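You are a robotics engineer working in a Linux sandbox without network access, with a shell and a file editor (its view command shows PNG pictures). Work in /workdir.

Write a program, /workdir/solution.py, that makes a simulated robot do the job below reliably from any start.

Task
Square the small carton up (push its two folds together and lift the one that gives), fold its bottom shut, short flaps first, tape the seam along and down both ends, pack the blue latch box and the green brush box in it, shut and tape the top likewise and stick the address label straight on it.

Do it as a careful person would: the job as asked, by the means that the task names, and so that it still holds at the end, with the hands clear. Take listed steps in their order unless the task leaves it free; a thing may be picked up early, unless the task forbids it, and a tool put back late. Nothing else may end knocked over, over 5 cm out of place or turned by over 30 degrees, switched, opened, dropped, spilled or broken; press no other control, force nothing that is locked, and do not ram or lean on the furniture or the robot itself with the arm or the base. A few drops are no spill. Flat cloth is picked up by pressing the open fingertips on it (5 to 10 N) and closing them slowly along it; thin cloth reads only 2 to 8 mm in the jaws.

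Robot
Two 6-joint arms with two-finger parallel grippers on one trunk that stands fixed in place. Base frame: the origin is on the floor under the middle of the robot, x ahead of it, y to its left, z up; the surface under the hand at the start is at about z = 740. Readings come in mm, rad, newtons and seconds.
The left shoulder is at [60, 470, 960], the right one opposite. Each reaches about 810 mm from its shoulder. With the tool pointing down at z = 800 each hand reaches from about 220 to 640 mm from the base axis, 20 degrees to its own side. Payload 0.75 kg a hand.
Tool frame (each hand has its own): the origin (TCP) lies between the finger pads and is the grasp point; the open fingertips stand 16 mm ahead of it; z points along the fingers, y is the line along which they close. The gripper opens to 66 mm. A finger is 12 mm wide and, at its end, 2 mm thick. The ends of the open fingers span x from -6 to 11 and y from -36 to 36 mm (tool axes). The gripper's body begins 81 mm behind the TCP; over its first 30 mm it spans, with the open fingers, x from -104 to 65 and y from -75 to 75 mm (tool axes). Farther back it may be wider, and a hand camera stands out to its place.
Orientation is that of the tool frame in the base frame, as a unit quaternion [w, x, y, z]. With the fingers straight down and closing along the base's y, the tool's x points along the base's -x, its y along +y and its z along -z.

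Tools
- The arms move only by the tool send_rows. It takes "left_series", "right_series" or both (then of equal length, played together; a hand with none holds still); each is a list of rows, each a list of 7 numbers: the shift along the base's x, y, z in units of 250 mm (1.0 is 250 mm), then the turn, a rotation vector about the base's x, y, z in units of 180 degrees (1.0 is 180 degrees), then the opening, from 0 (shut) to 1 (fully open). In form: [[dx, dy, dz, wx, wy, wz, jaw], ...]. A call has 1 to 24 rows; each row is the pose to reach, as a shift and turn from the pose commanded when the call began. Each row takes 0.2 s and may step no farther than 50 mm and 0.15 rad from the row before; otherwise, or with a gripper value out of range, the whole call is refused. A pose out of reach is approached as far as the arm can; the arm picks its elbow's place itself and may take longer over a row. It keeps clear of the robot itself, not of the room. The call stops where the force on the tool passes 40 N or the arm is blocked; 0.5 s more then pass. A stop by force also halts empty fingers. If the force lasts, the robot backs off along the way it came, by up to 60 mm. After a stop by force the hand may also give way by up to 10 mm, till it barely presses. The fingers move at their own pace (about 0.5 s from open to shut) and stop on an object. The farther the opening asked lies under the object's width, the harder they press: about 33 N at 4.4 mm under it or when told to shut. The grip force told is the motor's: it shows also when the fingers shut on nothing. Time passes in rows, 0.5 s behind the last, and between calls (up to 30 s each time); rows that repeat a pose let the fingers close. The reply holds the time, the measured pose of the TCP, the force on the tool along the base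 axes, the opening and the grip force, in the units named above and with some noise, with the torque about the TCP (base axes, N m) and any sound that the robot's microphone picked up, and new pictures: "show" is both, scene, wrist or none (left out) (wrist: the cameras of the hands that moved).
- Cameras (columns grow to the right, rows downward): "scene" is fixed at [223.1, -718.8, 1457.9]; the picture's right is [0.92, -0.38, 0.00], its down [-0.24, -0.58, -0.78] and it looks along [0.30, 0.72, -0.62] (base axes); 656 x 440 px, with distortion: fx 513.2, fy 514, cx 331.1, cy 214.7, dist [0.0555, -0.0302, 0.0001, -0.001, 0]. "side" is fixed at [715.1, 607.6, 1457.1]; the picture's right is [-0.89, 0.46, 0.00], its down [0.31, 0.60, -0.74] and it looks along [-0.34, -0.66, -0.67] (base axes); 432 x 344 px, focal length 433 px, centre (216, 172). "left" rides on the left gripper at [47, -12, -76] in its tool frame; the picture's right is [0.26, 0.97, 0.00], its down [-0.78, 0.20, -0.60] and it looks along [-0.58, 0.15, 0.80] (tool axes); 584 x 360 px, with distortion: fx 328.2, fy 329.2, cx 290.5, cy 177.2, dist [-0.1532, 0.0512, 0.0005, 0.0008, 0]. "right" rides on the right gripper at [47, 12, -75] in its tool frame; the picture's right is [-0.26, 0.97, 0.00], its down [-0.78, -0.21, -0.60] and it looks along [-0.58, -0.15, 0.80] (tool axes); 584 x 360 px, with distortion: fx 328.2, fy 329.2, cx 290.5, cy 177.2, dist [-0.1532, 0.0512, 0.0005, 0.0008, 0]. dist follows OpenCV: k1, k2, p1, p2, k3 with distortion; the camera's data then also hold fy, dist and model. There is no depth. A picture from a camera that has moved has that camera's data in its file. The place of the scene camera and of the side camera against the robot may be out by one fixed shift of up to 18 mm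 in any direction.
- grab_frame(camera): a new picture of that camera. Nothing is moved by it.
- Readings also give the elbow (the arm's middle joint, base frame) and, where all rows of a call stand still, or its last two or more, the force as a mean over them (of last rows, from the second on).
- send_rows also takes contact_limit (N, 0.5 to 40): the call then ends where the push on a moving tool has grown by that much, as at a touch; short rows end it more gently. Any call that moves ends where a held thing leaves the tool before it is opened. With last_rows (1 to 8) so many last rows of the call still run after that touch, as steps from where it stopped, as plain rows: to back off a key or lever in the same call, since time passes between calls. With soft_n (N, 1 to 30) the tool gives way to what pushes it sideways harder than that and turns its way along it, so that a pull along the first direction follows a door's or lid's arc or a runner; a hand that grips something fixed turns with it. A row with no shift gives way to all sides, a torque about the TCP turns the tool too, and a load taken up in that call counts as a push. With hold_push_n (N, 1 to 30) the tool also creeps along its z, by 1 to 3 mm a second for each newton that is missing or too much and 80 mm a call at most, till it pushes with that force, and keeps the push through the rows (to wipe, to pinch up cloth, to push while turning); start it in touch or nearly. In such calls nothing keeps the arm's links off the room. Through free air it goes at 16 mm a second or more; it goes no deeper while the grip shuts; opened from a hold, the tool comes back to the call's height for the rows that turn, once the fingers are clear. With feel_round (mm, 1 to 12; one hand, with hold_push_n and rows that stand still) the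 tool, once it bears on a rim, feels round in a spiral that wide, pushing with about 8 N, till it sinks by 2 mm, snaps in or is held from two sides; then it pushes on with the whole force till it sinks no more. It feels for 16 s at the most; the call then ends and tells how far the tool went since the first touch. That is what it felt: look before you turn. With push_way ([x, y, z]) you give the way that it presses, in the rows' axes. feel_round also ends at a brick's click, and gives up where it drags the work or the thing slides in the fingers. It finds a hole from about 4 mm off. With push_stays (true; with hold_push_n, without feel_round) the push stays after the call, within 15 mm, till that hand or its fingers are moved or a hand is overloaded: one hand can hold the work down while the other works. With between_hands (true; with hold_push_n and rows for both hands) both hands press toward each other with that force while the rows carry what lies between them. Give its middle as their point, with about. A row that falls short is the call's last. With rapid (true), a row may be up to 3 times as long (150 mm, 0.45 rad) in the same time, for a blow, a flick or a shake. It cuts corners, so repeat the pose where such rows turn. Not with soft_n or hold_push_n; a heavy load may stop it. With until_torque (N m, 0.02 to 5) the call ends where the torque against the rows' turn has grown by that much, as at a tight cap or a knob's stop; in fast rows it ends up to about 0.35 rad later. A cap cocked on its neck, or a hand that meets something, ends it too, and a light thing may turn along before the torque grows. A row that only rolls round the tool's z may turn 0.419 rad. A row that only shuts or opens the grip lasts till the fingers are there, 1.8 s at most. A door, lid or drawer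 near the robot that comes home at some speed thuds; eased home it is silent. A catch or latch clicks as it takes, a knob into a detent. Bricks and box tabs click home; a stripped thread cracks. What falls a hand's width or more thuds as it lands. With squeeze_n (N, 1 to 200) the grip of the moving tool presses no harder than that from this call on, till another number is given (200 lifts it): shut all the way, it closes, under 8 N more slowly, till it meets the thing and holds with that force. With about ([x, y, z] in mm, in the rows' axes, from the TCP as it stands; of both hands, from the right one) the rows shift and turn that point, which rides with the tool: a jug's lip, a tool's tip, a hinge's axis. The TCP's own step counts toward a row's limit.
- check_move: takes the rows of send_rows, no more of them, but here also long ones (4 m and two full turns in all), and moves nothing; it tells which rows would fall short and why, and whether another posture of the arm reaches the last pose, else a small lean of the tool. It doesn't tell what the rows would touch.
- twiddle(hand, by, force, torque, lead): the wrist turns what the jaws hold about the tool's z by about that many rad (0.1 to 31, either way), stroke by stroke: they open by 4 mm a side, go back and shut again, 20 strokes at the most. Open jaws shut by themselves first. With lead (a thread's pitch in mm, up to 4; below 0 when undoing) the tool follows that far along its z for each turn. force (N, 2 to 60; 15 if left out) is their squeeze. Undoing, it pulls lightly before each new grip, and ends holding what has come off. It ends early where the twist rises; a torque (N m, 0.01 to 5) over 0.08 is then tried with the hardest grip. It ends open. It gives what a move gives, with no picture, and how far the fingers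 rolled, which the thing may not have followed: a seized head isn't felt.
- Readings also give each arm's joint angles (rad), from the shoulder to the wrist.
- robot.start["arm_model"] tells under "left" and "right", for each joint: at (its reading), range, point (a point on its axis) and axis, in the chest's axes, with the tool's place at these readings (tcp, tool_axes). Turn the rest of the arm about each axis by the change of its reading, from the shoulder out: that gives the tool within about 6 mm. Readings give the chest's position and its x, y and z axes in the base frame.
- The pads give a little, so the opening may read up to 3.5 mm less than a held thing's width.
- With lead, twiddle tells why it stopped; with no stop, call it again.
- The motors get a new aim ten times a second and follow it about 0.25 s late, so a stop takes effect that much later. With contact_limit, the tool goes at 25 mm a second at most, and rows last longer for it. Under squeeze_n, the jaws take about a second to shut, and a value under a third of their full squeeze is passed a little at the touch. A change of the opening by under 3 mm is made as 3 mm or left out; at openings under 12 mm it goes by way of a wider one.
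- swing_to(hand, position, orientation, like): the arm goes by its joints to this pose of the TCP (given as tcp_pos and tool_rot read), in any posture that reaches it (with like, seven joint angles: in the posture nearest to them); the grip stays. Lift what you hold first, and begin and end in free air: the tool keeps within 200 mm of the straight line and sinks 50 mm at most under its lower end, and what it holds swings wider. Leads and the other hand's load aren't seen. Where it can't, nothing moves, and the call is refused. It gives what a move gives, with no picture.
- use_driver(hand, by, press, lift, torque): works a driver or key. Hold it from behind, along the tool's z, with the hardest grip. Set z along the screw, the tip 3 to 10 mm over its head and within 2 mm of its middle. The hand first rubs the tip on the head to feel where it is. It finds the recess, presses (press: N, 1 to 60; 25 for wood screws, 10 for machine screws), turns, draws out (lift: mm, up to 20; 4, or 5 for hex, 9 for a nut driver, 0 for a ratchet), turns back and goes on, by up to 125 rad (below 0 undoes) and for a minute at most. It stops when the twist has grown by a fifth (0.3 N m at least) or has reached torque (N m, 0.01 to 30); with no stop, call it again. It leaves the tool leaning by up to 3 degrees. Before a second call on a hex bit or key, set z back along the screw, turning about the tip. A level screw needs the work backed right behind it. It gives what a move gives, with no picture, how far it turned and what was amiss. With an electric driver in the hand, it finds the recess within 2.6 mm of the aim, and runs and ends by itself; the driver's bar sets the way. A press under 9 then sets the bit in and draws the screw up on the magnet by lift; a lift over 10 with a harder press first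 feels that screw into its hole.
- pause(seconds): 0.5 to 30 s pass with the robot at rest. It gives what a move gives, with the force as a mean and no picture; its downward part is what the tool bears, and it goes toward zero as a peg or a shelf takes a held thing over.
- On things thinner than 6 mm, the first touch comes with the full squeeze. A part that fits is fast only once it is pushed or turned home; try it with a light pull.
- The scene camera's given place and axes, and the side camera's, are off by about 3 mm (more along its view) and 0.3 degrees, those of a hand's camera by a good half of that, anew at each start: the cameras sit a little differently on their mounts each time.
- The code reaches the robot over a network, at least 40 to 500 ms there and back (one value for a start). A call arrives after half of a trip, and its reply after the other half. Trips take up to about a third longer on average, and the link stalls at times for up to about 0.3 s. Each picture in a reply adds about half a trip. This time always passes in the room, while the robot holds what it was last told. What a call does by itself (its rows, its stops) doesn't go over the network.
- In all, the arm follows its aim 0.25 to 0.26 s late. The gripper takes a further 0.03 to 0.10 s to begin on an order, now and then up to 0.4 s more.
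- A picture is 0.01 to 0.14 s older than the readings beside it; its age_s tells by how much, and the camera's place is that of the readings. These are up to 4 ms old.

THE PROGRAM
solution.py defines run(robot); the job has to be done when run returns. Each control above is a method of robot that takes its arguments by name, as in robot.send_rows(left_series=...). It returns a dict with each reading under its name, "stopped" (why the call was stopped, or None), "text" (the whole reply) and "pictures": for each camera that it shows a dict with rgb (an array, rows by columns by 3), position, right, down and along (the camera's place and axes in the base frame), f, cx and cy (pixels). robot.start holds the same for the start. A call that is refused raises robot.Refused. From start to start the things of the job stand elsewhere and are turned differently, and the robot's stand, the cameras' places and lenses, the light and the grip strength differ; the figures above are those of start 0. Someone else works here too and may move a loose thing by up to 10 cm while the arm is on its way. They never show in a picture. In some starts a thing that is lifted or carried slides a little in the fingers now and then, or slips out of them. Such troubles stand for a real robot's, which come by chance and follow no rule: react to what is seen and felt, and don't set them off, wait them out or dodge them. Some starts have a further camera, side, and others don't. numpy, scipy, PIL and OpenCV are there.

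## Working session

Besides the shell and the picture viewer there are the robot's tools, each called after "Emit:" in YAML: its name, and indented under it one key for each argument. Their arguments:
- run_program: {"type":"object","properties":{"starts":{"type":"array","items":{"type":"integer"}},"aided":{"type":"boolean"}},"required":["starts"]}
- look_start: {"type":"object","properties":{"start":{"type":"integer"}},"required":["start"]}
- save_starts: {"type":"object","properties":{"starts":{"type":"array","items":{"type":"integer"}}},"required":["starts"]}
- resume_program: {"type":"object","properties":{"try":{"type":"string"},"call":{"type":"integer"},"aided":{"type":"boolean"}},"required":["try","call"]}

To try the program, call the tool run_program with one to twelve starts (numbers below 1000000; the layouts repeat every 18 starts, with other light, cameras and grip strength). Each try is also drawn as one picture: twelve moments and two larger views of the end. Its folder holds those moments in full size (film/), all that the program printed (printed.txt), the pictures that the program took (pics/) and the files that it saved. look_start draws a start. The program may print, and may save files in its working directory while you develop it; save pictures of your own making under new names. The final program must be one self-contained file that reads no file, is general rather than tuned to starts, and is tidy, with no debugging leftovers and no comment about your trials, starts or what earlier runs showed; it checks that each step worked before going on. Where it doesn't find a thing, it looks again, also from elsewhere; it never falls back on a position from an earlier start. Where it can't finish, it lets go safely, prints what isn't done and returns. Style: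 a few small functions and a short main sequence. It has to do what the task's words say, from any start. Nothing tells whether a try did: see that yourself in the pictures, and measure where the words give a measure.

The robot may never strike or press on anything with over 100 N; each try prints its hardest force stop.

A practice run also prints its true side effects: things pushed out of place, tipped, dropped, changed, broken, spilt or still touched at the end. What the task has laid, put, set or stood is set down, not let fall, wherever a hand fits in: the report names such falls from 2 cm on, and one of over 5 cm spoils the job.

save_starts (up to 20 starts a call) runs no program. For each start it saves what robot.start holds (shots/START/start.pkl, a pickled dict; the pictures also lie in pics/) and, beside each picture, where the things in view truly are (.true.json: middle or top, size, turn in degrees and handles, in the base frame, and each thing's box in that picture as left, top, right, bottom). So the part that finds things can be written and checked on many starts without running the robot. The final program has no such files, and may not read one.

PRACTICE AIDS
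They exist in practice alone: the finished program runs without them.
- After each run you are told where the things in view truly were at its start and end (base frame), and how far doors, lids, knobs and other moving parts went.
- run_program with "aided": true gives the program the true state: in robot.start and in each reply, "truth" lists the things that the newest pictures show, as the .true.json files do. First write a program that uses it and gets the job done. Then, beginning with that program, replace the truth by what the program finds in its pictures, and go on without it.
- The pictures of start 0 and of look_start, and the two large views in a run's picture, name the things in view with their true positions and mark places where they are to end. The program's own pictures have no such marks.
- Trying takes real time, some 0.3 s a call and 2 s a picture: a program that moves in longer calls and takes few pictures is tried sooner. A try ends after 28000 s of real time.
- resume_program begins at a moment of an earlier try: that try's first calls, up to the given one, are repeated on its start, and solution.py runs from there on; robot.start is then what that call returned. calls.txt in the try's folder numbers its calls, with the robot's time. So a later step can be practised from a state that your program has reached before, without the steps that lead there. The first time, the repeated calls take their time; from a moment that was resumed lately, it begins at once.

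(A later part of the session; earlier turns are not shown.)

```bash
cd /workdir && cat src/a_motion.py src/f_run.py
```

```text
"""Squares a flat carton up, shuts and tapes its bottom, packs it, shuts and tapes its top and labels it."""
import collections
import contextlib
import itertools
import math

import cv2
import numpy as np
from scipy.ndimage import map_coordinates
from scipy.optimize import least_squares
from scipy.spatial.transform import Rotation

# Lengths are in mm, forces in N; headings, leans and bends are in degrees, joint angles in rad.
X, Y, Z = np.eye(3)
TABLE = 740.
HANDS = ('left', 'right')
SIDE, OTHER = {'left': 1, 'right': -1}, {'left': 'right', 'right': 'left'}
SHOULDER = {'left': np.array([60., 470., 960.]), 'right': np.array([60., -470., 960.])}
UPPER, CRANK, FORE, HAND, TIP, SPAN = 300., 60., 300., 199.7, 16., 66.
LOW = np.array([-3.05, -1.81, 0.04, -3.05, -1.83, -3.05])
HIGH = np.array([3.05, 1.22, 3.10, 3.05, 2.19, 3.05])
LAG = np.radians([0.16, 0.47, 0.36, 0.13, 0.17, 0.2])         # friction: how far an unloaded joint trails its command
GIVE = np.radians([0.3, 0.26, 0.17, 0.7, 0.5, 3.3]) / 1000    # softness of the joints, per N mm


class Failed(Exception):
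    """A step did not work."""


class Lost(Failed):
    """A thing has slipped out of a hand."""


def check(holds, trouble):
    if not holds:
        raise Failed(trouble)


# ---------------------------------------------------------------- geometry

def vec(*v):
    return np.array(v, float)


def unit(v):
    return np.asarray(v, float) / np.linalg.norm(v)


def flat(heading):
    return vec(math.cos(math.radians(heading)), math.sin(math.radians(heading)), 0)


def bearing(v):
    return math.degrees(math.atan2(v[1], v[0]))


def nearest(heading, wanted, period=180):
    """The equivalent of a heading that lies nearest to the wanted one."""
    return (heading - wanted + period / 2) % period - period / 2 + wanted


def turn(w):
    return cv2.Rodrigues(np.asarray(w, float))[0]


def rot(axis, degrees):
    return turn(unit(axis) * math.radians(degrees))


def rotvec(R):
    return Rotation.from_matrix(R).as_rotvec()


def ry(a):
    return np.array([[math.cos(a), 0, math.sin(a)], [0, 1, 0], [-math.sin(a), 0, math.cos(a)]])


def rz(a):
    return np.array([[math.cos(a), -math.sin(a), 0], [math.sin(a), math.cos(a), 0], [0, 0, 1]])


def frame(z, y):
    """Axes with z along z and y as near to y as can be."""
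    z = unit(z)
    y = unit(y - z * np.dot(y, z))
    return np.column_stack([np.cross(y, z), y, z])


def tilt(heading, lean, roll=0):
    """The tool pointing down, its fingers leaned toward a heading, rolled about itself."""
    return rz(math.radians(heading)) @ ry(math.radians(180 - lean)) @ rz(math.radians(roll))


def tip(point, R, local=TIP * Z):
    """The tool pose that puts the fingertips, or another point of the tool, at a point."""
    return point - R @ local, R


def moved(pose, by):
    return pose[0] + by, pose[1]


def swung(pose, point, R):
    return point + R @ (pose[0] - point), R @ pose[1]


def leaning(toward, lean, y):
    """The tool pointing down with its body leaned toward a direction, closing along y."""
    c, s, _ = flat(lean)
    return frame(-c * Z - s * toward, y)


def blend(a, b, t):
    return a[0] + t * (b[0] - a[0]), turn(t * rotvec(b[1] @ a[1].T)) @ a[1]


def steps(a, b, mm, rad):
    longest = max(np.linalg.norm(b[0] - a[0]) / mm, np.linalg.norm(rotvec(b[1] @ a[1].T)) / rad)
    return max(1, math.ceil(longest - 1e-6))


def grid(*ranges):
    return np.array(list(itertools.product(*ranges)), float)


class Thing:
    """An upright block: its middle, the heading of its length, and half its length, width and height."""

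    def __init__(self, centre, heading, half=(0, 0, 0), kind=None, angles=()):
        self.centre, self.heading, self.half, self.kind, self.angles = vec(*centre), heading, vec(*half), kind, vec(*angles)
        self.along, self.across = flat(heading), flat(heading - 90)
        self.axes = np.array([self.along, self.across, Z])
        self.place = vec(*centre[:2], heading)

    def to(self, place):
        """The same thing at another x, y and heading."""
        return Thing((*place[:2], self.centre[2]), place[2], self.half, self.kind, self.angles)

    def at(self, along, across=0., up=0.):
        return self.centre + vec(along, across, up) @ self.axes

    def local(self, points):
        return (points - self.centre) @ self.axes.T

    def block(self, centre, half):
        return Thing(self.at(*centre), self.heading, half)

    def points(self, n=2):
        return self.centre + grid(*(np.linspace(-h, h, k) for h, k in zip(self.half, (n, n, 2)))) @ self.axes

    def distance(self, points):
        out = np.abs(self.local(points)) - self.half
        return (np.linalg.norm(np.maximum(out, 0), axis=-1) + np.minimum(out.max(axis=-1), 0)).min()


PLINTH = Thing((-130, 0, 730), 0, (300, 700, 100))
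BODY = np.vstack([grid((-25, 25), range(-75, 76, 25), (-81, -111)), grid((-104, -78, -52), (-25, 25), (-81, -125)),
                  grid((40, 65), (-32, 0, 32), (-66, -105)), grid((-32, 32), (-32, 32), (-150, -190, -230))])


def hull(pose, gap):
    """Points on the outside of a hand."""
    fingers = [(x, side * (gap / 2 + 2 + 26 * t), TIP - 97 * t)
               for t in (0, .2, .4, .7) for x in (-6 - 19 * t, 11 + 19 * t) for side in (1, -1)]
    return pose[0] + np.vstack([fingers, BODY]) @ pose[1].T


# ---------------------------------------------------------------- the arms

def forward(hand, q):
    s = -SIDE[hand]
    waist = rz(s * q[0])
    fore = waist @ ry(q[1] + q[2])
    R = fore @ rz(s * q[3]) @ ry(q[4]) @ rz(s * q[5])
    return SHOULDER[hand] + waist @ ry(q[1]) @ vec(CRANK, 0, UPPER) + FORE * fore[:, 2] + HAND * R[:, 2], R


def inverse(hand, pose, near=None):
    """Joint angles for a pose, nearest to near or else in the usual posture; beyond reach the arm is stretched."""
    (p, R), s = pose, -SIDE[hand]
    w = p - HAND * R[:, 2] - SHOULDER[hand]
    upper, crank = math.hypot(UPPER, CRANK), math.atan2(CRANK, UPPER)
    d = np.clip(np.linalg.norm(w), 100, upper + FORE - 1)
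    bend = math.acos((d * d - upper ** 2 - FORE ** 2) / (2 * upper * FORE))
    lift = math.atan2(math.hypot(w[0], w[1]), w[2]) - math.atan2(FORE * math.sin(bend), upper + FORE * math.cos(bend))
    q = [s * math.atan2(w[1], w[0]), lift - crank, bend + crank]
    M = (rz(s * q[0]) @ ry(q[1] + q[2])).T @ R
    options = [vec(*q, s * math.atan2(k * M[1, 2], k * M[0, 2]), k * math.acos(np.clip(M[2, 2], -1, 1)),
                   s * math.atan2(k * M[2, 1], -k * M[2, 0])) for k in (1, -1)]
    if near is None:
        return options[0]
    return min((o + 2 * math.pi * np.round((near - o) / (2 * math.pi)) for o in options), key=lambda o: np.abs(o - near).sum())


def ease(hand, pose):
    """How far, in about mm, a pose lies from the end of the arm's reach, its joints' limits and a straight wrist."""
    q = inverse(hand, pose)
    reach = np.linalg.norm(pose[0] - HAND * pose[1][:, 2] - SHOULDER[hand])
    return min(603 - reach, reach - 185, 150 * (q - LOW).min(), 150 * (HIGH - q).min(), 150 * (q[4] - 0.25))


def droop(hand, q):
    """How far the arm's weight turns its joints from where they are told to be."""
    p, R = forward(hand, q)
    return np.radians([0, 0.0027 * math.hypot(*(p - 100 * R[:, 2] - SHOULDER[hand])[:2]), 0.22, 0, 0, 0])


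def give(hand, q, force, local):
    """How far the joints must be told past their angles for a point of the tool to exert a force."""
    if not force.any():
        return np.zeros(6)
    places = [p + R @ local for p, R in (forward(hand, q + d) for d in np.vstack([np.zeros(6), 1e-5 * np.eye(6)]))]
    return GIVE * ((np.array(places[1:]) - places[0]) @ force) / 1e-5


def paced(stops, pace):
    """Joint angles from the first stop through the others, in steps no longer than the pace."""
    return np.vstack([np.linspace(a, b, max(2, math.ceil(np.abs(b - a).max() / pace) + 1))[1:] for a, b in zip(stops, stops[1:])])


def axes_of(picture):
    return np.column_stack([picture[k] for k in ('right', 'down', 'along')])


class Arm:
    """One arm: what it reads (q), how far that is off (offset), where it is to be (aim) and what it was told."""

    def __init__(self, hand, start):
        self.hand, self.offset, self.jaw, self.casts = hand, np.zeros(6), 1., []
        self.drop()
        self.read(start)
        self.settle()
        (p, R), picture = self.reading, start['pictures'][hand]
        self.told = self.told[0], frame(-Z, R[:, 1])
        self.lens, self.askew = (R.T @ (picture['position'] - p), R.T @ axes_of(picture)), np.zeros(6)

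    def read(self, reply):
        w, x, y, z = reply[self.hand + '_tool_rot']
        self.reading = vec(*reply[self.hand + '_tcp_pos']), Rotation.from_quat([x, y, z, w]).as_matrix()
        self.q = inverse(self.hand, self.reading, np.delete(reply[self.hand + '_joint angles'], 2))
        self.gap, self.force = reply[self.hand + '_finger_gap'], vec(*reply[self.hand + '_contact_force'])
        self.torque = 1000 * vec(*reply[self.hand + '_wrist_torque'])

    def drop(self):
        """The hand is empty: it pushes with its fingertips and has no load to bear or to keep clear of things."""
        self.holds, self.origin, self.load = None, None, np.zeros((0, 3))
        self.point, self.weight, self.mass = TIP * Z, 0., np.zeros(3)

    def settle(self):
        """After a stop, the robot counts from where the arm is."""
        self.told = forward(self.hand, self.q - droop(self.hand, self.q))
        self.aim, self.sag, self.push = self.q + self.offset, np.zeros(6), np.zeros(3)

    @property
    def pose(self):
        return forward(self.hand, self.q + self.offset)

    @property
    def goal(self):
        return forward(self.hand, self.aim)

    @property
    def miss(self):
        return self.pose[0] - self.goal[0]

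    def where(self, local=TIP * Z):
        p, R = self.pose
        return p + R @ local

    def commands(self, joints, push):
        """Poses to command for a run of true joint angles, leading each joint by its friction and its load."""
        poses, play, last = [], np.zeros(6), self.aim
        for q, force in zip(joints, np.linspace(self.push, push, len(joints) + 1)[1:]):
            play, last = np.clip(play + (q - last) / math.radians(0.15), -1, 1), q
            rest = q - self.offset + self.sag - droop(self.hand, q)
            rest += give(self.hand, q, force, self.point) + give(self.hand, q, self.weight * Z, self.mass)
            poses.append(forward(self.hand, rest + (LAG + 0.55 * droop(self.hand, q)) * play))
        self.push = push
        return poses + 2 * poses[-1:] + [forward(self.hand, rest)]


class Body:
    """Both arms, moved by true poses among the things on the table."""

    def __init__(self, robot):
        self.robot, self.heard = robot, ''
        self.arm = {h: Arm(h, robot.start) for h in HANDS}
        self.left, self.right = self.arm['left'], self.arm['right']
        self.things, self.found, self.fallen = {'plinth': PLINTH}, {}, {}

    def take(self, reply):
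        self.heard += reply['text'].partition('heard')[2].partition('\n')[0]
        for arm in self.arm.values():
            arm.read(reply)
        return reply['stopped']

    def wait(self, seconds):
        self.take(self.robot.pause(seconds=seconds))

    def grip(self, hand, jaw, **squeeze):
        self.arm[hand].jaw = jaw
        if self.take(self.robot.send_rows(**{hand + '_series': [[0] * 6 + [jaw]] * 4}, **squeeze)):
            self.arm[hand].settle()
        return self.arm[hand].gap

    def take_up(self, hand, name):
        """A thing passes from among the obstacles into a hand."""
        arm = self.arm[hand]
        arm.holds, arm.origin = name, arm.goal
        arm.load = (self.things.pop(name).points(3) - arm.origin[0]) @ arm.origin[1]

    def lose(self, arm):
        """Notes where a thing that has slipped out belongs, and where to look for it."""
        name, thing = arm.holds, self.found[arm.holds]
        self.fallen.setdefault(name, thing)
        self.found[name] = thing.to((*arm.where(arm.point)[:2], thing.heading))
        arm.drop()
        raise Lost(f'the {name} has slipped out of the {arm.hand} hand')

    def release(self, hand, jaw):
        self.arm[hand].drop()
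        self.grip(hand, jaw)

    def send(self, joints, jaws, push):
        """Runs the arms through lists of joint angles, one a row. False if the robot stopped them."""
        arms = [self.arm[h] for h in joints]
        poses = {a: [a.told] + a.commands(joints[a.hand], push[a.hand]) for a in arms}
        rows = {a: [] for a in arms}
        for i in range(1, len(poses[arms[0]])):
            n = max(steps(p[i - 1], p[i], 48, 0.145) for p in poses.values())
            for a in arms:
                rows[a] += [blend(poses[a][i - 1], poses[a][i], k / n) for k in range(1, n + 1)]
        count = len(rows[arms[0]])
        opening = {a: np.interp(range(count), [-1, count - 4], [a.jaw, jaws[a.hand]]) for a in arms}
        for chunk in np.array_split(np.arange(count), math.ceil(count / 24)):
            series = {a.hand + '_series': [[*(rows[a][i][0] - a.told[0]) / 250, *rotvec(rows[a][i][1] @ a.told[1].T) / math.pi,
                                            opening[a][i]] for i in chunk] for a in arms}
            stopped = self.take(self.robot.send_rows(**{k: np.array(v).tolist() for k, v in series.items()}))
            for a in arms:
                a.told, a.jaw = rows[a][chunk[-1]], float(opening[a][chunk[-1]])
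                if stopped:
                    a.settle()
            for a in arms:
                if a.holds and f'({a.hand} hand): the held thing left' in (stopped or ''):
                    self.lose(a)
            if stopped:
                return False
        for a in arms:
            a.aim = joints[a.hand][-1]
        return True

    def play(self, joints, jaws=None, push=None):
        """As send, but no joint goes too fast, and after a stop the arms go on more slowly."""
        jaws = {h: self.arm[h].jaw for h in joints} | (jaws or {})
        push = {h: self.arm[h].push for h in joints} | (push or {})
        path = np.hstack([np.array(q) for q in joints.values()])
        for pace in (0.12, 0.04, 0.02):
            here = np.hstack([self.arm[h].aim for h in joints])
            path = paced([here, *path], pace)
            if self.send(dict(zip(joints, np.hsplit(path, len(joints)))), jaws, push):
                return
            here = np.hstack([self.arm[h].aim for h in joints])
            path = path[np.abs(path - here).sum(axis=1).argmin():]
        raise Failed('an arm is blocked')

    def move(self, ways, speed=30, jaws=None, push=None):
        """Takes each hand straight from pose to pose of its list, both in step; speed is in mm a row."""
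        ways = {h: [self.arm[h].goal] + (w if isinstance(w, list) else [w]) for h, w in ways.items()}
        joints = {h: [self.arm[h].aim] for h in ways}
        for i in range(1, min(map(len, ways.values()))):
            n = max(steps(w[i - 1], w[i], speed, min(0.12, speed / 120)) for w in ways.values())
            for h, w in ways.items():
                for k in range(1, n + 1):
                    joints[h].append(np.clip(inverse(h, blend(w[i - 1], w[i], k / n), joints[h][-1]), LOW, HIGH))
        self.play({h: q[1:] for h, q in joints.items()}, jaws, push)

    def shift(self, by, speed=20, jaws=None, push=None):
        self.move({h: moved(self.arm[h].goal, d) for h, d in by.items()}, speed, jaws, push)

    def clearance(self, points, ignore=()):
        return min(thing.distance(points) for name, thing in self.things.items() if name not in ignore)

    def room(self, hand, pose, gap=SPAN, ignore=()):
        """The least margin, in mm, of a hand at a pose: to its arm's limits, to the table and to the things."""
        points = hull(pose, gap)
        return min(ease(hand, pose), points[16:, 2].min() - TABLE + 10, self.clearance(points, ignore))

    def route(self, hand, pose):
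        """Joint angles from where the arm is to a pose, going over the things as low as is safe."""
        def points(q):
            p, R = forward(hand, q)
            return np.vstack([hull((p, R), SPAN), p + self.arm[hand].load @ R.T])

        def lifted(q, level):
            return inverse(hand, moved(forward(hand, q), max(0, level - points(q)[:, 2].min()) * Z), q)

        def margin(path):
            return min(min(self.clearance(p), p[:, 2].min() - TABLE) for p in map(points, path))

        ends, paths = [self.arm[hand].aim, np.clip(inverse(hand, pose), LOW, HIGH)], []
        for level in (0, 850, 900, 950, 1000, 1040, 1080):
            stops = [ends[0], lifted(ends[0], level), lifted(ends[1], level), ends[1]]
            paths.append(paced(stops[:1] + stops, 0.06 if len(self.arm[hand].load) else 0.11))
            if margin(paths[-1]) > min(25, margin(ends) - 2):
                return paths[-1]
        return max(paths, key=margin)

    def travel(self, goals, jaws=None):
        """Takes hands through free air to poses, by their joints."""
        for hand in goals:
            self.arm[hand].sag *= 0.5
        for _ in range(3):
            paths = {h: self.route(h, pose) for h, pose in goals.items()}
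            times = np.linspace(0, 1, max(map(len, paths.values())))[1:]
            joints = {h: np.column_stack([np.interp(times, np.linspace(0, 1, len(p)), q) for q in p.T]) for h, p in paths.items()}
            self.play(joints, jaws, {h: np.zeros(3) for h in goals})
            astray = [self.arm[h] for h in goals if np.abs(self.arm[h].q + self.arm[h].offset - self.arm[h].aim).max() > 0.12]
            if not astray:
                return
            for arm in astray:
                arm.settle()
        raise Failed('an arm does not get where it is sent')

    def trim(self, *hands):
        """In free air: brings the hands onto their goals; what a second attempt leaves is learned as sag."""
        for gain in (0, 0.6, 0.6):
            off = [self.arm[h] for h in hands if np.linalg.norm(self.arm[h].miss) > 2]
            if not off:
                return
            aims = {arm.hand: arm.aim[None] for arm in off}
            for arm in off:
                arm.sag = np.clip(arm.sag + gain * (arm.aim - arm.q - arm.offset), -0.03, 0.03)
                arm.aim = arm.q + arm.offset
            self.play(aims)

    def home(self, *hands):
        self.travel({h: tip(vec(310, 370 * SIDE[h], 1000), tilt(-25 * SIDE[h], 10)) for h in hands}, {h: 1 for h in hands})
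def attempt(b, name, step):
    """Does a step; after a failure the hands let go, and it is tried anew."""
    for b.tries in range(4):
        try:
            step(b)
            return True
        except (Failed, b.robot.Refused) as trouble:
            print(f'Trying to {name}: {trouble}.')
        for _ in range(3):
            with contextlib.suppress(Failed, b.robot.Refused):
                let_go(b)
                break
    return False


def run(robot):
    b = Body(robot)
    for done, (name, step) in enumerate(JOB):
        if not attempt(b, name, step):
            print('Not done:', '; '.join(name for name, _ in JOB[done:]))
            return
    b.home(*HANDS)
    print('The carton is packed, taped and labelled.')
```

```bash
cd /workdir && cat src/b_sight.py src/c_look.py
```

```text
# ---------------------------------------------------------------- the things' shapes

LONG, WIDE, FLAP, BOARD = 220., 150., 76., 3.5
HINGE = (50.7, 46.7)                     # of the long and of the short flaps, from the carton's middle
ON_FLAPS, ON_BOTTOM = TABLE + 126.3, TABLE + 52.3    # height of the middle of a standing carton
CUBE = grid((0, 1), (0, 1), (0, 1))
EDGES = np.array([(a, a | bit) for a in range(8) for bit in (1, 2, 4) if not a & bit])


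def slab(corner, *sides):
    return corner + CUBE @ np.array(sides)


def cuboid(x, y, z):
    return slab(vec(x[0], y[0], z[0]), (x[1] - x[0]) * X, (y[1] - y[0]) * Y, (z[1] - z[0]) * Z)


def panels(corner_angle, bends, under):
    """Walls and flaps round the carton's middle, long and short in turn; the upper flaps have bends of their own."""
    side = WIDE * flat(corner_angle)
    corners = [-LONG / 2 * X - side / 2, LONG / 2 * X - side / 2, LONG / 2 * X + side / 2, -LONG / 2 * X + side / 2]
    for i, (a, b) in enumerate(zip(corners, corners[1:] + corners[:1])):
        along, half = unit(b - a), HINGE[i % 2]
        out = np.cross(along, Z)
        yield slab(a - half * Z, b - a, 2 * half * Z, BOARD * out)
        for up, bend in ((Z, bends[i]), (-Z, under)):
            c, s, _ = flat(bend)
            yield slab(a + 3 * along + half * up, b - a - 6 * along, FLAP * (c * up - s * out), BOARD * (c * out + s * up))


def lying(corner_angle):
    """The carton on its front wall, round the middle of that wall; its length points to the fold that rises."""
    solids = np.array(list(panels(corner_angle, (0, 0, 0, 0), 0))) + WIDE / 2 * flat(corner_angle)
    return solids[..., [0, 2, 1]] + (TABLE + BOARD) * Z


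def standing(level):
    def shape(corner_angle=90, *bends):
        return np.array(list(panels(corner_angle, bends or (0, 0, 0, 0), 0 if level == ON_FLAPS else 90))) + level * Z
    return shape


def plain(length, width, low, high):
    return lambda: cuboid((-length / 2, length / 2), (-width / 2, width / 2), (low, high))[None]


def tape_gun():
    """Handle and roll, round the roller; the length points from the handle to the roller."""
    roll = [cuboid((-53, 53), (-10.5, 10.5), (745, 793)) @ rot(Z, a) + vec(-104, 59, 0) for a in np.arange(8) * 22.5]
    return np.array(roll + [cuboid((-295, -172), (23, 43), (754, 784))])


def held_gun():
    """The same round the middle of the roller, with the tape that runs from the roll round the roller."""
    roller = [cuboid((-12, 12), (-5, 5), (-24, 24)) @ rot(Z, a) for a in np.arange(4) * 45]
    return np.vstack([tape_gun() - 769 * Z, roller, [slab(vec(-113, 6, -24), vec(111, -18, 0), Y, 48 * Z)]])


def leaflet():
    return slab(vec(-210, -96, TABLE), 420 * X, vec(0, 135, 265), Y)[None]


def placed(solids, x, y, heading):
    return solids @ rz(math.radians(heading)).T + vec(x, y, 0)


def made(kind, place, angles=()):
    """A thing of a kind at an x, y and heading; the angles are the further numbers of its shape."""
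    return Thing((*place[:2], kind.level), place[2], np.ptp(kind.shape(*angles), axis=(0, 1)) / 2, kind, angles)


def solids_of(thing):
    return placed(thing.kind.shape(*thing.angles), *thing.place)


def bounds(thing):
    solids = thing.kind.shape(*thing.angles)
    return Thing(placed(solids.min(axis=(0, 1)) + thing.half, *thing.place), thing.heading, thing.half)


CARTON = 'carton'
FLAP_STATES = [(90, long, right, long, left) for long, right, left in
               ((0, 0, 0), (-40, 0, 0), (-40, 92, 0), (-40, 0, 92), (-40, 92, 92), (52, 92, 92), (90, 90, 90))]
Kind = collections.namedtuple('Kind', 'name colours shape level distance states', defaults=[()])
BLUE = Kind('blue box', 'blue/table tan', plain(95, 50, TABLE, TABLE + 40), TABLE + 20, 240)
GREEN = Kind('green box', 'green/table tan', plain(85, 45, TABLE, TABLE + 32), TABLE + 16, 240)
LABEL = Kind('label', 'white/table grey tan', plain(114, 76, 814.6, 815), 815, 240)
STUCK = Kind('stuck label', 'white/tan orange', plain(114, 76, ON_BOTTOM + 52.4, ON_BOTTOM + 52.8), ON_BOTTOM + 52.6, 300)
GUN = Kind('tape gun', 'yellow orange/table', tape_gun, TABLE + 29, 340)
HELD_GUN = 'yellow orange tan/table grey white'
LEAFLET = Kind('leaflet', 'white/table grey', leaflet, TABLE, 450)
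LYING = Kind(CARTON, 'tan/table', lying, TABLE + BOARD, 430, [(2,), (30,), (60,), (90,), (120,)])
INVERTED = Kind(CARTON, 'tan orange/table grey', standing(ON_FLAPS), ON_FLAPS, 400, FLAP_STATES)
UPRIGHT = Kind(CARTON, 'tan orange/table grey', standing(ON_BOTTOM), ON_BOTTOM, 400, FLAP_STATES)


# ---------------------------------------------------------------- pictures

COLOURS = {'table': (-0.27, 0.13), 'grey': (-0.08, -0.03), 'tan': (0.11, -0.25), 'blue': (-0.62, 0.48),
           'green': (-0.65, -0.33), 'yellow': (0.16, -0.95), 'orange': (0.33, -0.7)}    # log(R/G), log(B/G)
SIZE, FOCAL = (680, 420), 328.
FINGER = np.vstack([grid((-6, 11), (0, 2), [TIP]), grid((-36, 30), (0, 30), [-72])])


class View:
    """A picture of a hand's camera, undistorted and sorted by colour."""

    def __init__(self, arm, picture):
        R = axes_of(picture) @ arm.lens[1].T
        self.arm, self.askew = arm, np.zeros(6)
        self.q = inverse(arm.hand, (picture['position'] - R @ arm.lens[0], R), arm.q)
        self.aim()
        own = np.array([[picture['f'], 0, picture['cx']], [0, picture['fy'], picture['cy']], [0, 0, 1]])
        new = np.array([[FOCAL, 0, SIZE[0] / 2], [0, FOCAL, SIZE[1] / 2], [0, 0, 1]])
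        maps = cv2.initUndistortRectifyMap(own, vec(*picture['dist']), None, new, SIZE, cv2.CV_32FC1)
        smooth = cv2.GaussianBlur(np.float32(picture['rgb']) + 8, (0, 0), 0.8)
        rgb = cv2.remap(smooth, *maps, cv2.INTER_LINEAR, borderValue=(np.nan,) * 3)
        p, R = forward(arm.hand, self.q + arm.offset)
        fingers = self.draw([p + (FINGER + arm.gap / 2 * Y) * (1, side, 1) @ R.T for side in (1, -1)])
        self.free = np.isfinite(rgb[..., 0]) & (cv2.dilate(fingers, np.ones((11, 11))) == 0)
        self.rgb = np.nan_to_num(rgb, nan=8)
        tint = np.log(self.rgb[..., ::2] / self.rgb[..., 1:2])
        table = self.free & (np.linalg.norm(tint - COLOURS['table'], axis=2) < 0.13) & (self.rgb[..., 1] > 55)
        if table.sum() > 5000:
            arm.casts.append([*np.median(tint[table], axis=0) - COLOURS['table'], np.percentile(self.rgb[table][:, 1], 70)])
        *cast, level = np.median(arm.casts or [(0, 0, 130)], axis=0)
        tint, self.bright = tint - cast, self.rgb[..., 1] / level
        kind = np.argmin([np.linalg.norm(tint - c, axis=2) for c in COLOURS.values()], axis=0)
        kind[(self.bright > 0.7) & (tint[..., 1] > 0.29)] = list(COLOURS).index('blue')    # a sheen makes it paler
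        self.shows = {name: self.free & (kind == i) for i, name in enumerate(COLOURS)}
        self.shows['white'] = self.shows['grey'] & (self.bright > 0.85)
        self.shows['grey'] &= ~self.shows['white'] & (self.rgb[..., 1] > 24)
        for name in ('blue', 'green'):
            self.fill(name)

    def fill(self, colour):
        """Gives the stickers and print on a box the colour of the box."""
        mask = np.zeros(SIZE[::-1], np.uint8)
        for contour in cv2.findContours(np.uint8(self.shows[colour]), cv2.RETR_EXTERNAL, cv2.CHAIN_APPROX_SIMPLE)[0]:
            if cv2.contourArea(contour) > 100:
                cv2.fillConvexPoly(mask, cv2.convexHull(contour), 1)
        for name in ('table', 'grey', 'white', 'tan'):
            self.shows[name] &= mask == 0
        self.shows[colour] |= self.free & (mask > 0)

    def aim(self):
        """Works out where the camera truly was."""
        p, R = forward(self.arm.hand, self.q + self.arm.offset)
        askew = self.arm.askew + self.askew
        self.place, self.axes = p + R @ (self.arm.lens[0] + askew[:3]), R @ self.arm.lens[1] @ turn(askew[3:])

    def project(self, points):
        local = (points - self.place) @ self.axes
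        return FOCAL * local[..., :2] / np.maximum(local[..., 2:], 10) + np.divide(SIZE, 2)

    def draw(self, solids):
        mask = np.zeros(SIZE[::-1], np.uint8)
        for corners in self.project(np.array(solids)):
            cv2.fillConvexPoly(mask, cv2.convexHull(np.int32(np.round(corners * 8))), 1, shift=3)
        return mask

    def evidence(self, colours):
        """For colours given as 'own/background': 1 where the picture shows the former, -1 for the latter, else 0."""
        own, background = (sum(self.shows[c] for c in part.split()) for part in colours.split('/'))
        return np.float32(own - background)

    def edges(self, solids, evidence, reach):
        """Points of the solids' outline (as corners and weights), its normals and where the picture shows it."""
        corners = solids.reshape(-1, 3)
        ends = (8 * np.arange(len(solids))[:, None, None] + EDGES).reshape(-1, 2)
        counts = (np.linalg.norm(corners[ends[:, 0]] - corners[ends[:, 1]], axis=1) / 7).astype(int)
        share = np.concatenate([(np.arange(n) + 0.5) / n for n in counts if n])[:, None]
        ends = np.repeat(ends, counts, axis=0)
        a, b = corners[ends[:, 0]], corners[ends[:, 1]]
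        pixels = self.project(a + share * (b - a))
        normals = (self.project(a + (share + 0.01) * (b - a)) - pixels)[:, ::-1] * (1, -1)
        normals /= np.linalg.norm(normals, axis=1, keepdims=True) + 1e-9
        mask = self.draw(solids)
        normals *= (sample(mask, pixels - 1.8 * normals) - sample(mask, pixels + 1.8 * normals))[:, None]
        on = np.flatnonzero(normals.any(axis=1))
        run = np.arange(-reach - 5, reach + 5.1, 0.5)
        total = np.cumsum(sample(evidence, pixels[on, None] + run[:, None] * normals[on, None], 1), axis=1)
        step = (2 * total[:, 10:-10] - total[:, :-20] - total[:, 20:]) / 10
        best = (step - 0.2 * np.abs(run[10:-10]) / reach).argmax(axis=1) if len(on) else on
        found = step[np.arange(len(on)), best] > 1.4
        on, out = on[found], run[10 + best[found], None] + 0.25
        return ends[on], share[on], normals[on], pixels[on] + out * normals[on]

    def misfit(self, solids, edges):
        ends, share, normals, seen = edges
        a, b = solids.reshape(-1, 3)[ends.T]
        return ((self.project(a + share * (b - a)) - seen) * normals).sum(axis=1)


def sample(image, pixels, order=0):
    return map_coordinates(image, [pixels[..., 1], pixels[..., 0]], order=order, output=np.float32)


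def fit(views, colours, shape, guess, spread, reaches=(25, 12, 6)):
    """The numbers, near the guess, with which shape lies on the edges in the pictures."""
    evidence, x = [view.evidence(colours) for view in views], np.zeros(len(guess))
    for reach in reaches:
        solids = shape(guess + x * spread)
        edges = [view.edges(solids, e, reach) for view, e in zip(views, evidence)]

        def residuals(x):
            solids = shape(guess + x * spread)
            r = np.concatenate([view.misfit(solids, e) for view, e in zip(views, edges)]) / (reach / 4)
            return np.r_[np.sign(r) * np.sqrt(np.log1p(r * r)) * 0.7, x]

        x = least_squares(residuals, x, max_nfev=8).x
    shape(guess + x * spread)
    return guess + x * spread


def hunt(views, colours, solids, xs, ys, headings):
    """The place on a grid at which the solids' points fall on their colours and those round them do not."""
    middles = solids.mean(axis=1, keepdims=True)
    inner = (0.55 * solids[:, None] + 0.35 * solids[:, :, None] + 0.1 * middles[:, None]).reshape(-1, 3)
    inner = inner[np.random.default_rng(0).permutation(len(inner))[:120]]
    low, high = solids.min(axis=(0, 1)), solids.max(axis=(0, 1))
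    rim = np.array([low + (high - low) * (a, b, 1) + (2 * a - 1, 2 * b - 1, 0) * vec(20, 20, 0)
                    for a, b in grid(*[np.linspace(0, 1, 5)] * 2) if a in (0, 1) or b in (0, 1)])
    places, scores = grid(xs, ys, [0])[:, None], np.zeros((len(headings), len(xs) * len(ys)))
    for view in views:
        evidence = view.evidence(colours)
        for score, heading in zip(scores, headings):
            inside, outside = (sample(evidence, view.project(places + placed(p, 0, 0, heading))) for p in (inner, rim))
            score += inside.mean(axis=1) - np.maximum(outside, 0).mean(axis=1)
    h, i = np.unravel_index(scores.argmax(), scores.shape)
    return vec(*places[i, 0, :2], headings[h])


def agreement(views, colours, solids):
    """How well the pictures show the solids (1 at best), and how many mm of their outline they confirm."""
    inside, confirmed = [], 0
    for view in views:
        evidence = view.evidence(colours)
        inside.append(evidence[view.draw(solids) > 0])
        confirmed += 7 * (np.abs(view.misfit(solids, view.edges(solids, evidence, 4))) < 2.5).sum()
    inside = np.concatenate(inside)
    return inside.sum() / (np.abs(inside).sum() + 200), confirmed


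def spill(views, colours, solids):
    """The share of a band round the solids that has their own colour."""
    band = []
    for view in views:
        near, far = (cv2.dilate(view.draw(solids), np.ones((n, n))) for n in (7, 23))
        band.append(view.evidence(colours)[(far > near) & view.free])
    return np.mean(np.concatenate([*band, [0]]) > 0)


def table_edges(views):
    """Where the table begins in front of the robot, and where it ends on the left: a sharp step with no table beyond."""
    def edge(run, points):
        votes, voters = 0, 20
        for view in views:
            images = np.log(view.rgb[..., 1]), 1. * view.free, 1. * (view.shows['table'] & (view.bright > 0.5))
            shade, free, table = (sample(image, view.project(points)).reshape(len(run), -1) for image in images)
            step = np.abs(shade[:-4] - shade[2:-2]) > 0.15
            votes = votes + (step * table[:-4] * free[2:-2] - 0.25 * table[4:]).sum(axis=1)
            voters = voters + free[2:-2].sum(axis=1)
        return run[1 + (votes / voters).argmax()]

    xs, ys = np.arange(400, 150, -4), np.arange(100, 600, 4)
    front = edge(xs, grid(xs, range(-300, 200, 10), [TABLE]))
    return front, edge(ys, grid(ys, range(front + 20, 640, 10), [TABLE])[:, [1, 0, 2]])
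# ---------------------------------------------------------------- finding things

def look_poses(b, hand, target, distance, leans, sides):
    """Free poses from which a hand's camera has the target above and between the fingers."""
    lens, axes = b.arm[hand].lens
    sight = frame(axes @ vec(0, -0.15, 1), axes[:, 1])
    for lean, side, roll in grid(leans, sides, range(0, 360, 30)):
        ray = tilt(bearing(target - SHOULDER[hand]) + side, lean, roll)
        pose = tip(target - distance * ray[:, 2], ray @ sight.T, lens)
        if b.room(hand, pose) > 25 and inverse(hand, pose)[2] < 2.45:
            yield pose


def snap(b, hand):
    return View(b.arm[hand], b.robot.grab_frame(camera=hand)['pictures'][hand])


def side_toward(hand, target, way):
    """How far from the line from its shoulder a hand must look at a target to look along a way."""
    return nearest(bearing(way) - bearing(target - SHOULDER[hand]), 0, 360)


def look(b, hands, target, distance, lean=0, side=0, slack=30):
    """Pictures of a place; a hand that cannot look as steeply as asked looks more aslant."""
    goals = {}
    for hand, more in itertools.product(hands, (0, 15, 30, 45)):
        if hand not in goals:
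            poses = list(look_poses(b, hand, target, distance + more, [lean + more], [side, side - slack, side + slack]))
            if poses:
                goals[hand] = min(poses, key=lambda p: np.abs(inverse(hand, p) - b.arm[hand].aim) @ (3, 3, 3, 1, 1, 0.7))
    if goals:
        b.travel(goals, {h: 1 for h in goals})
    return [snap(b, h) for h in goals]


def note(b, thing):
    """Enters a thing as found, and among the obstacles."""
    b.found[thing.kind.name] = thing
    if thing.kind is LEAFLET:
        b.things.update({f'leaflet {i}': thing.block((0, -22 * i, 44 + 88 * i), (210, 97 - 22 * i, 44)) for i in range(3)})
    elif thing.kind is LABEL:
        b.things.update(label=bounds(thing), feeder=thing.block((26, 0, -38), (60, 61, 38)))
    else:
        b.things[thing.kind.name] = bounds(thing)
    return thing


def match(views, guess):
    """The thing as the pictures show it near a guess, and whether they bear it out."""
    kind, n = guess.kind, len(guess.angles)
    x = fit(views, kind.colours, lambda x: placed(kind.shape(*x[3:]), *x[:3]),
            np.r_[guess.place, guess.angles], vec(15, 15, 8, 8, 15, 15, 15, 15)[:3 + n])
    thing = made(kind, x[:3], x[3:])
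    inside, outline = agreement(views, kind.colours, solids_of(thing))
    if kind.name == CARTON:
        return thing, inside > 0.85 and outline > 500
    return thing, inside > 0.65 and outline > 130 and spill(views, kind.colours, solids_of(thing)) < 0.25


def clearest(views, finds):
    return max(finds, key=lambda find: (find[1], agreement(views, find[0].kind.colours, solids_of(find[0]))[1]))


def search(views, kind, xs, ys, headings):
    """As match, for a thing that may be anywhere within ranges of x, y and heading."""
    places = (hunt(views, kind.colours, kind.shape(), np.arange(*xs, 12), np.arange(*ys, 12), some)
              for some in np.array_split(np.arange(*headings, 9), 3))
    return clearest(views, [match(views, made(kind, place)) for place in places])


def recognise(views, guess):
    """As match, but a thing that is not as it was thought to be is sought round that place, in all its states."""
    kind, (thing, seen) = guess.kind, match(views, guess)
    if seen:
        return thing, seen
    near, turns = np.arange(-150, 151, 10), np.arange(-1, 1, 1 / 12) * (45 if kind.name == CARTON else 180 if kind is GUN else 90)
    ranges = list(map(np.add, guess.place, (near, near, turns)))
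    return clearest(views, [match(views, made(kind, hunt(views, kind.colours, kind.shape(*angles), *ranges), angles))
                            for angles in kind.states or [guess.angles]])


def locate(b, hands, guess):
    """Looks for a thing near a guess, from elsewhere too if need be."""
    target = vec(*bounds(note(b, guess)).centre[:2], guess.centre[2])
    for farther, lean, side in ((0, 0, 0), (80, 15, 40), (140, 15, -40)):
        views = look(b, hands, target, guess.kind.distance + farther, lean + 30 * (len(hands) - 1), side)
        thing, seen = recognise(views, guess) if views else (guess, False)
        if seen:
            return note(b, thing)
    raise Failed(f'the {guess.kind.name} is not to be seen as it should be')


def approach(b, hand, thing, hover, jaw=1):
    """Brings a hand to its pose over a thing and makes sure that the thing still lies there; if not, it follows."""
    for _ in range(4):
        b.travel({hand: hover(thing)}, {hand: jaw})
        b.trim(hand)
        views = [snap(b, hand)]
        shown, seen = match(views, thing)
        if seen and np.abs(shown.place - thing.place).max() < 6:
            return note(b, shown)
        if not seen and agreement(views, thing.kind.colours, solids_of(thing))[0] > 0.9:
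            return thing
        shown, seen = recognise(views, thing)
        b.shift({hand: 60 * Z})
        thing = locate(b, [hand], shown if seen else thing)
    raise Failed(f'the {thing.kind.name} does not stay where it is seen')


def calibration_views(b, hand, carton):
    """Pictures of the flat carton from postures as unlike as can be."""
    spots = ((75, 0, 400), (75 - 150 * SIDE[hand], 90, 260), (75 - 150 * SIDE[hand], -90, 280))
    poses = [p for a, c, far in spots for p in look_poses(b, hand, carton.at(a, c), far, (0, 20, 35), (-60, 0, 60))]
    if len(poses) < 20:
        poses += look_poses(b, hand, carton.at(*spots[1][:2]), 420, (40, 50), (-60, 0, 60))
    check(poses, 'the carton lies too far off')
    joints = np.array([inverse(hand, p) for p in poses]) * (2, 2, 2, 1, 1.5, 0.7)
    picks, views = [np.linalg.norm(joints - joints.mean(axis=0), axis=1).argmin()], []
    while len(picks) < 7:
        picks.append(np.linalg.norm(joints[:, None] - joints[picks], axis=2).min(axis=1).argmax())
    while picks:
        picks.sort(key=lambda i: -np.abs(inverse(hand, poses[i]) - b.arm[hand].aim).max())
        b.travel({hand: poses[picks.pop()]})
        views.append(snap(b, hand))
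    b.home(hand)
    return views


def calibrate(b, views, guess):
    """Finds the flat carton together with how far each joint's reading and each camera's mount are off."""
    solids, arms = lying(2), list(b.arm.values())

    def shape(x):
        for arm, (offset, askew) in zip(arms, x[3:].reshape(2, 2, 6)):
            arm.aim, arm.offset, arm.askew = arm.aim + offset - arm.offset, offset, askew
        for view in views:
            view.aim()
        return placed(solids, *x[:3])

    errors = np.r_[np.radians([1, 0.6, 0.6, 2.5, 2.5, 2.5]), [1.2] * 3, np.radians([0.17] * 3)]
    x = fit(views, LYING.colours, shape, np.r_[guess, np.zeros(24)], np.r_[40, 40, 10, errors, errors], (50, 30, 15, 8, 5))
    shown = [agreement([view], LYING.colours, shape(x)) for view in views]
    good = [view.arm.hand for view, (inside, outline) in zip(views, shown) if inside > 0.95 and outline > 250]
    check(min(map(good.count, HANDS)) >= 5 and len(good) >= 0.85 * sum(outline > 250 for _, outline in shown),
          'the flat carton is not to be seen clearly')
    return made(LYING, x, [2])


def sweep(b):
    """Pictures of the whole table, each time from a little elsewhere."""
    views, lean = [], 10 * (b.tries % 3)
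    for hand, spots in (('right', ((480, -560), (420, -220))), ('left', ((450, 200), (300, 230), (380, -20)))):
        for spot in spots:
            views += look(b, [hand], vec(*spot, TABLE), 450, lean)
        b.home(hand)
    return views


def survey(b):
    """Calibrates the arms on the flat carton and finds everything on the table."""
    b.things.update(near=Thing((450, 0, 778), 0, (250, 900, 38)), far=Thing((900, 0, 870), 0, (270, 900, 140)))
    b.home(*HANDS)
    views = sweep(b)
    place = hunt(views, LYING.colours, lying(2), np.arange(220, 640, 15), np.arange(-380, 130, 15), np.arange(-139, -40, 7))
    for hand in HANDS:
        views += calibration_views(b, hand, made(LYING, place, [2]))
    note(b, calibrate(b, views, place))
    b.front, b.edge = table_edges(views)
    leaflet = note(b, search(views, LEAFLET, (640, 960), (-520, 100), (-114, -65))[0])
    for view in views:
        view.shows['white'] &= cv2.dilate(view.draw(solids_of(leaflet)), np.ones((15, 15))) == 0
    for kind, *ranges in ((LABEL, (350, 740), (-180, 400), (-60, 61)), (GUN, (420, 880), (-880, -340), (-40, 61)),
                          (BLUE, (200, 720), (-250, 480), (0, 180)), (GREEN, (200, 720), (-250, 480), (0, 180))):
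        thing, seen = search(views, kind, *ranges)
        note(b, thing if seen else locate(b, ['right' if kind is GUN else 'left'], thing))
    del b.things['near'], b.things['far']
```

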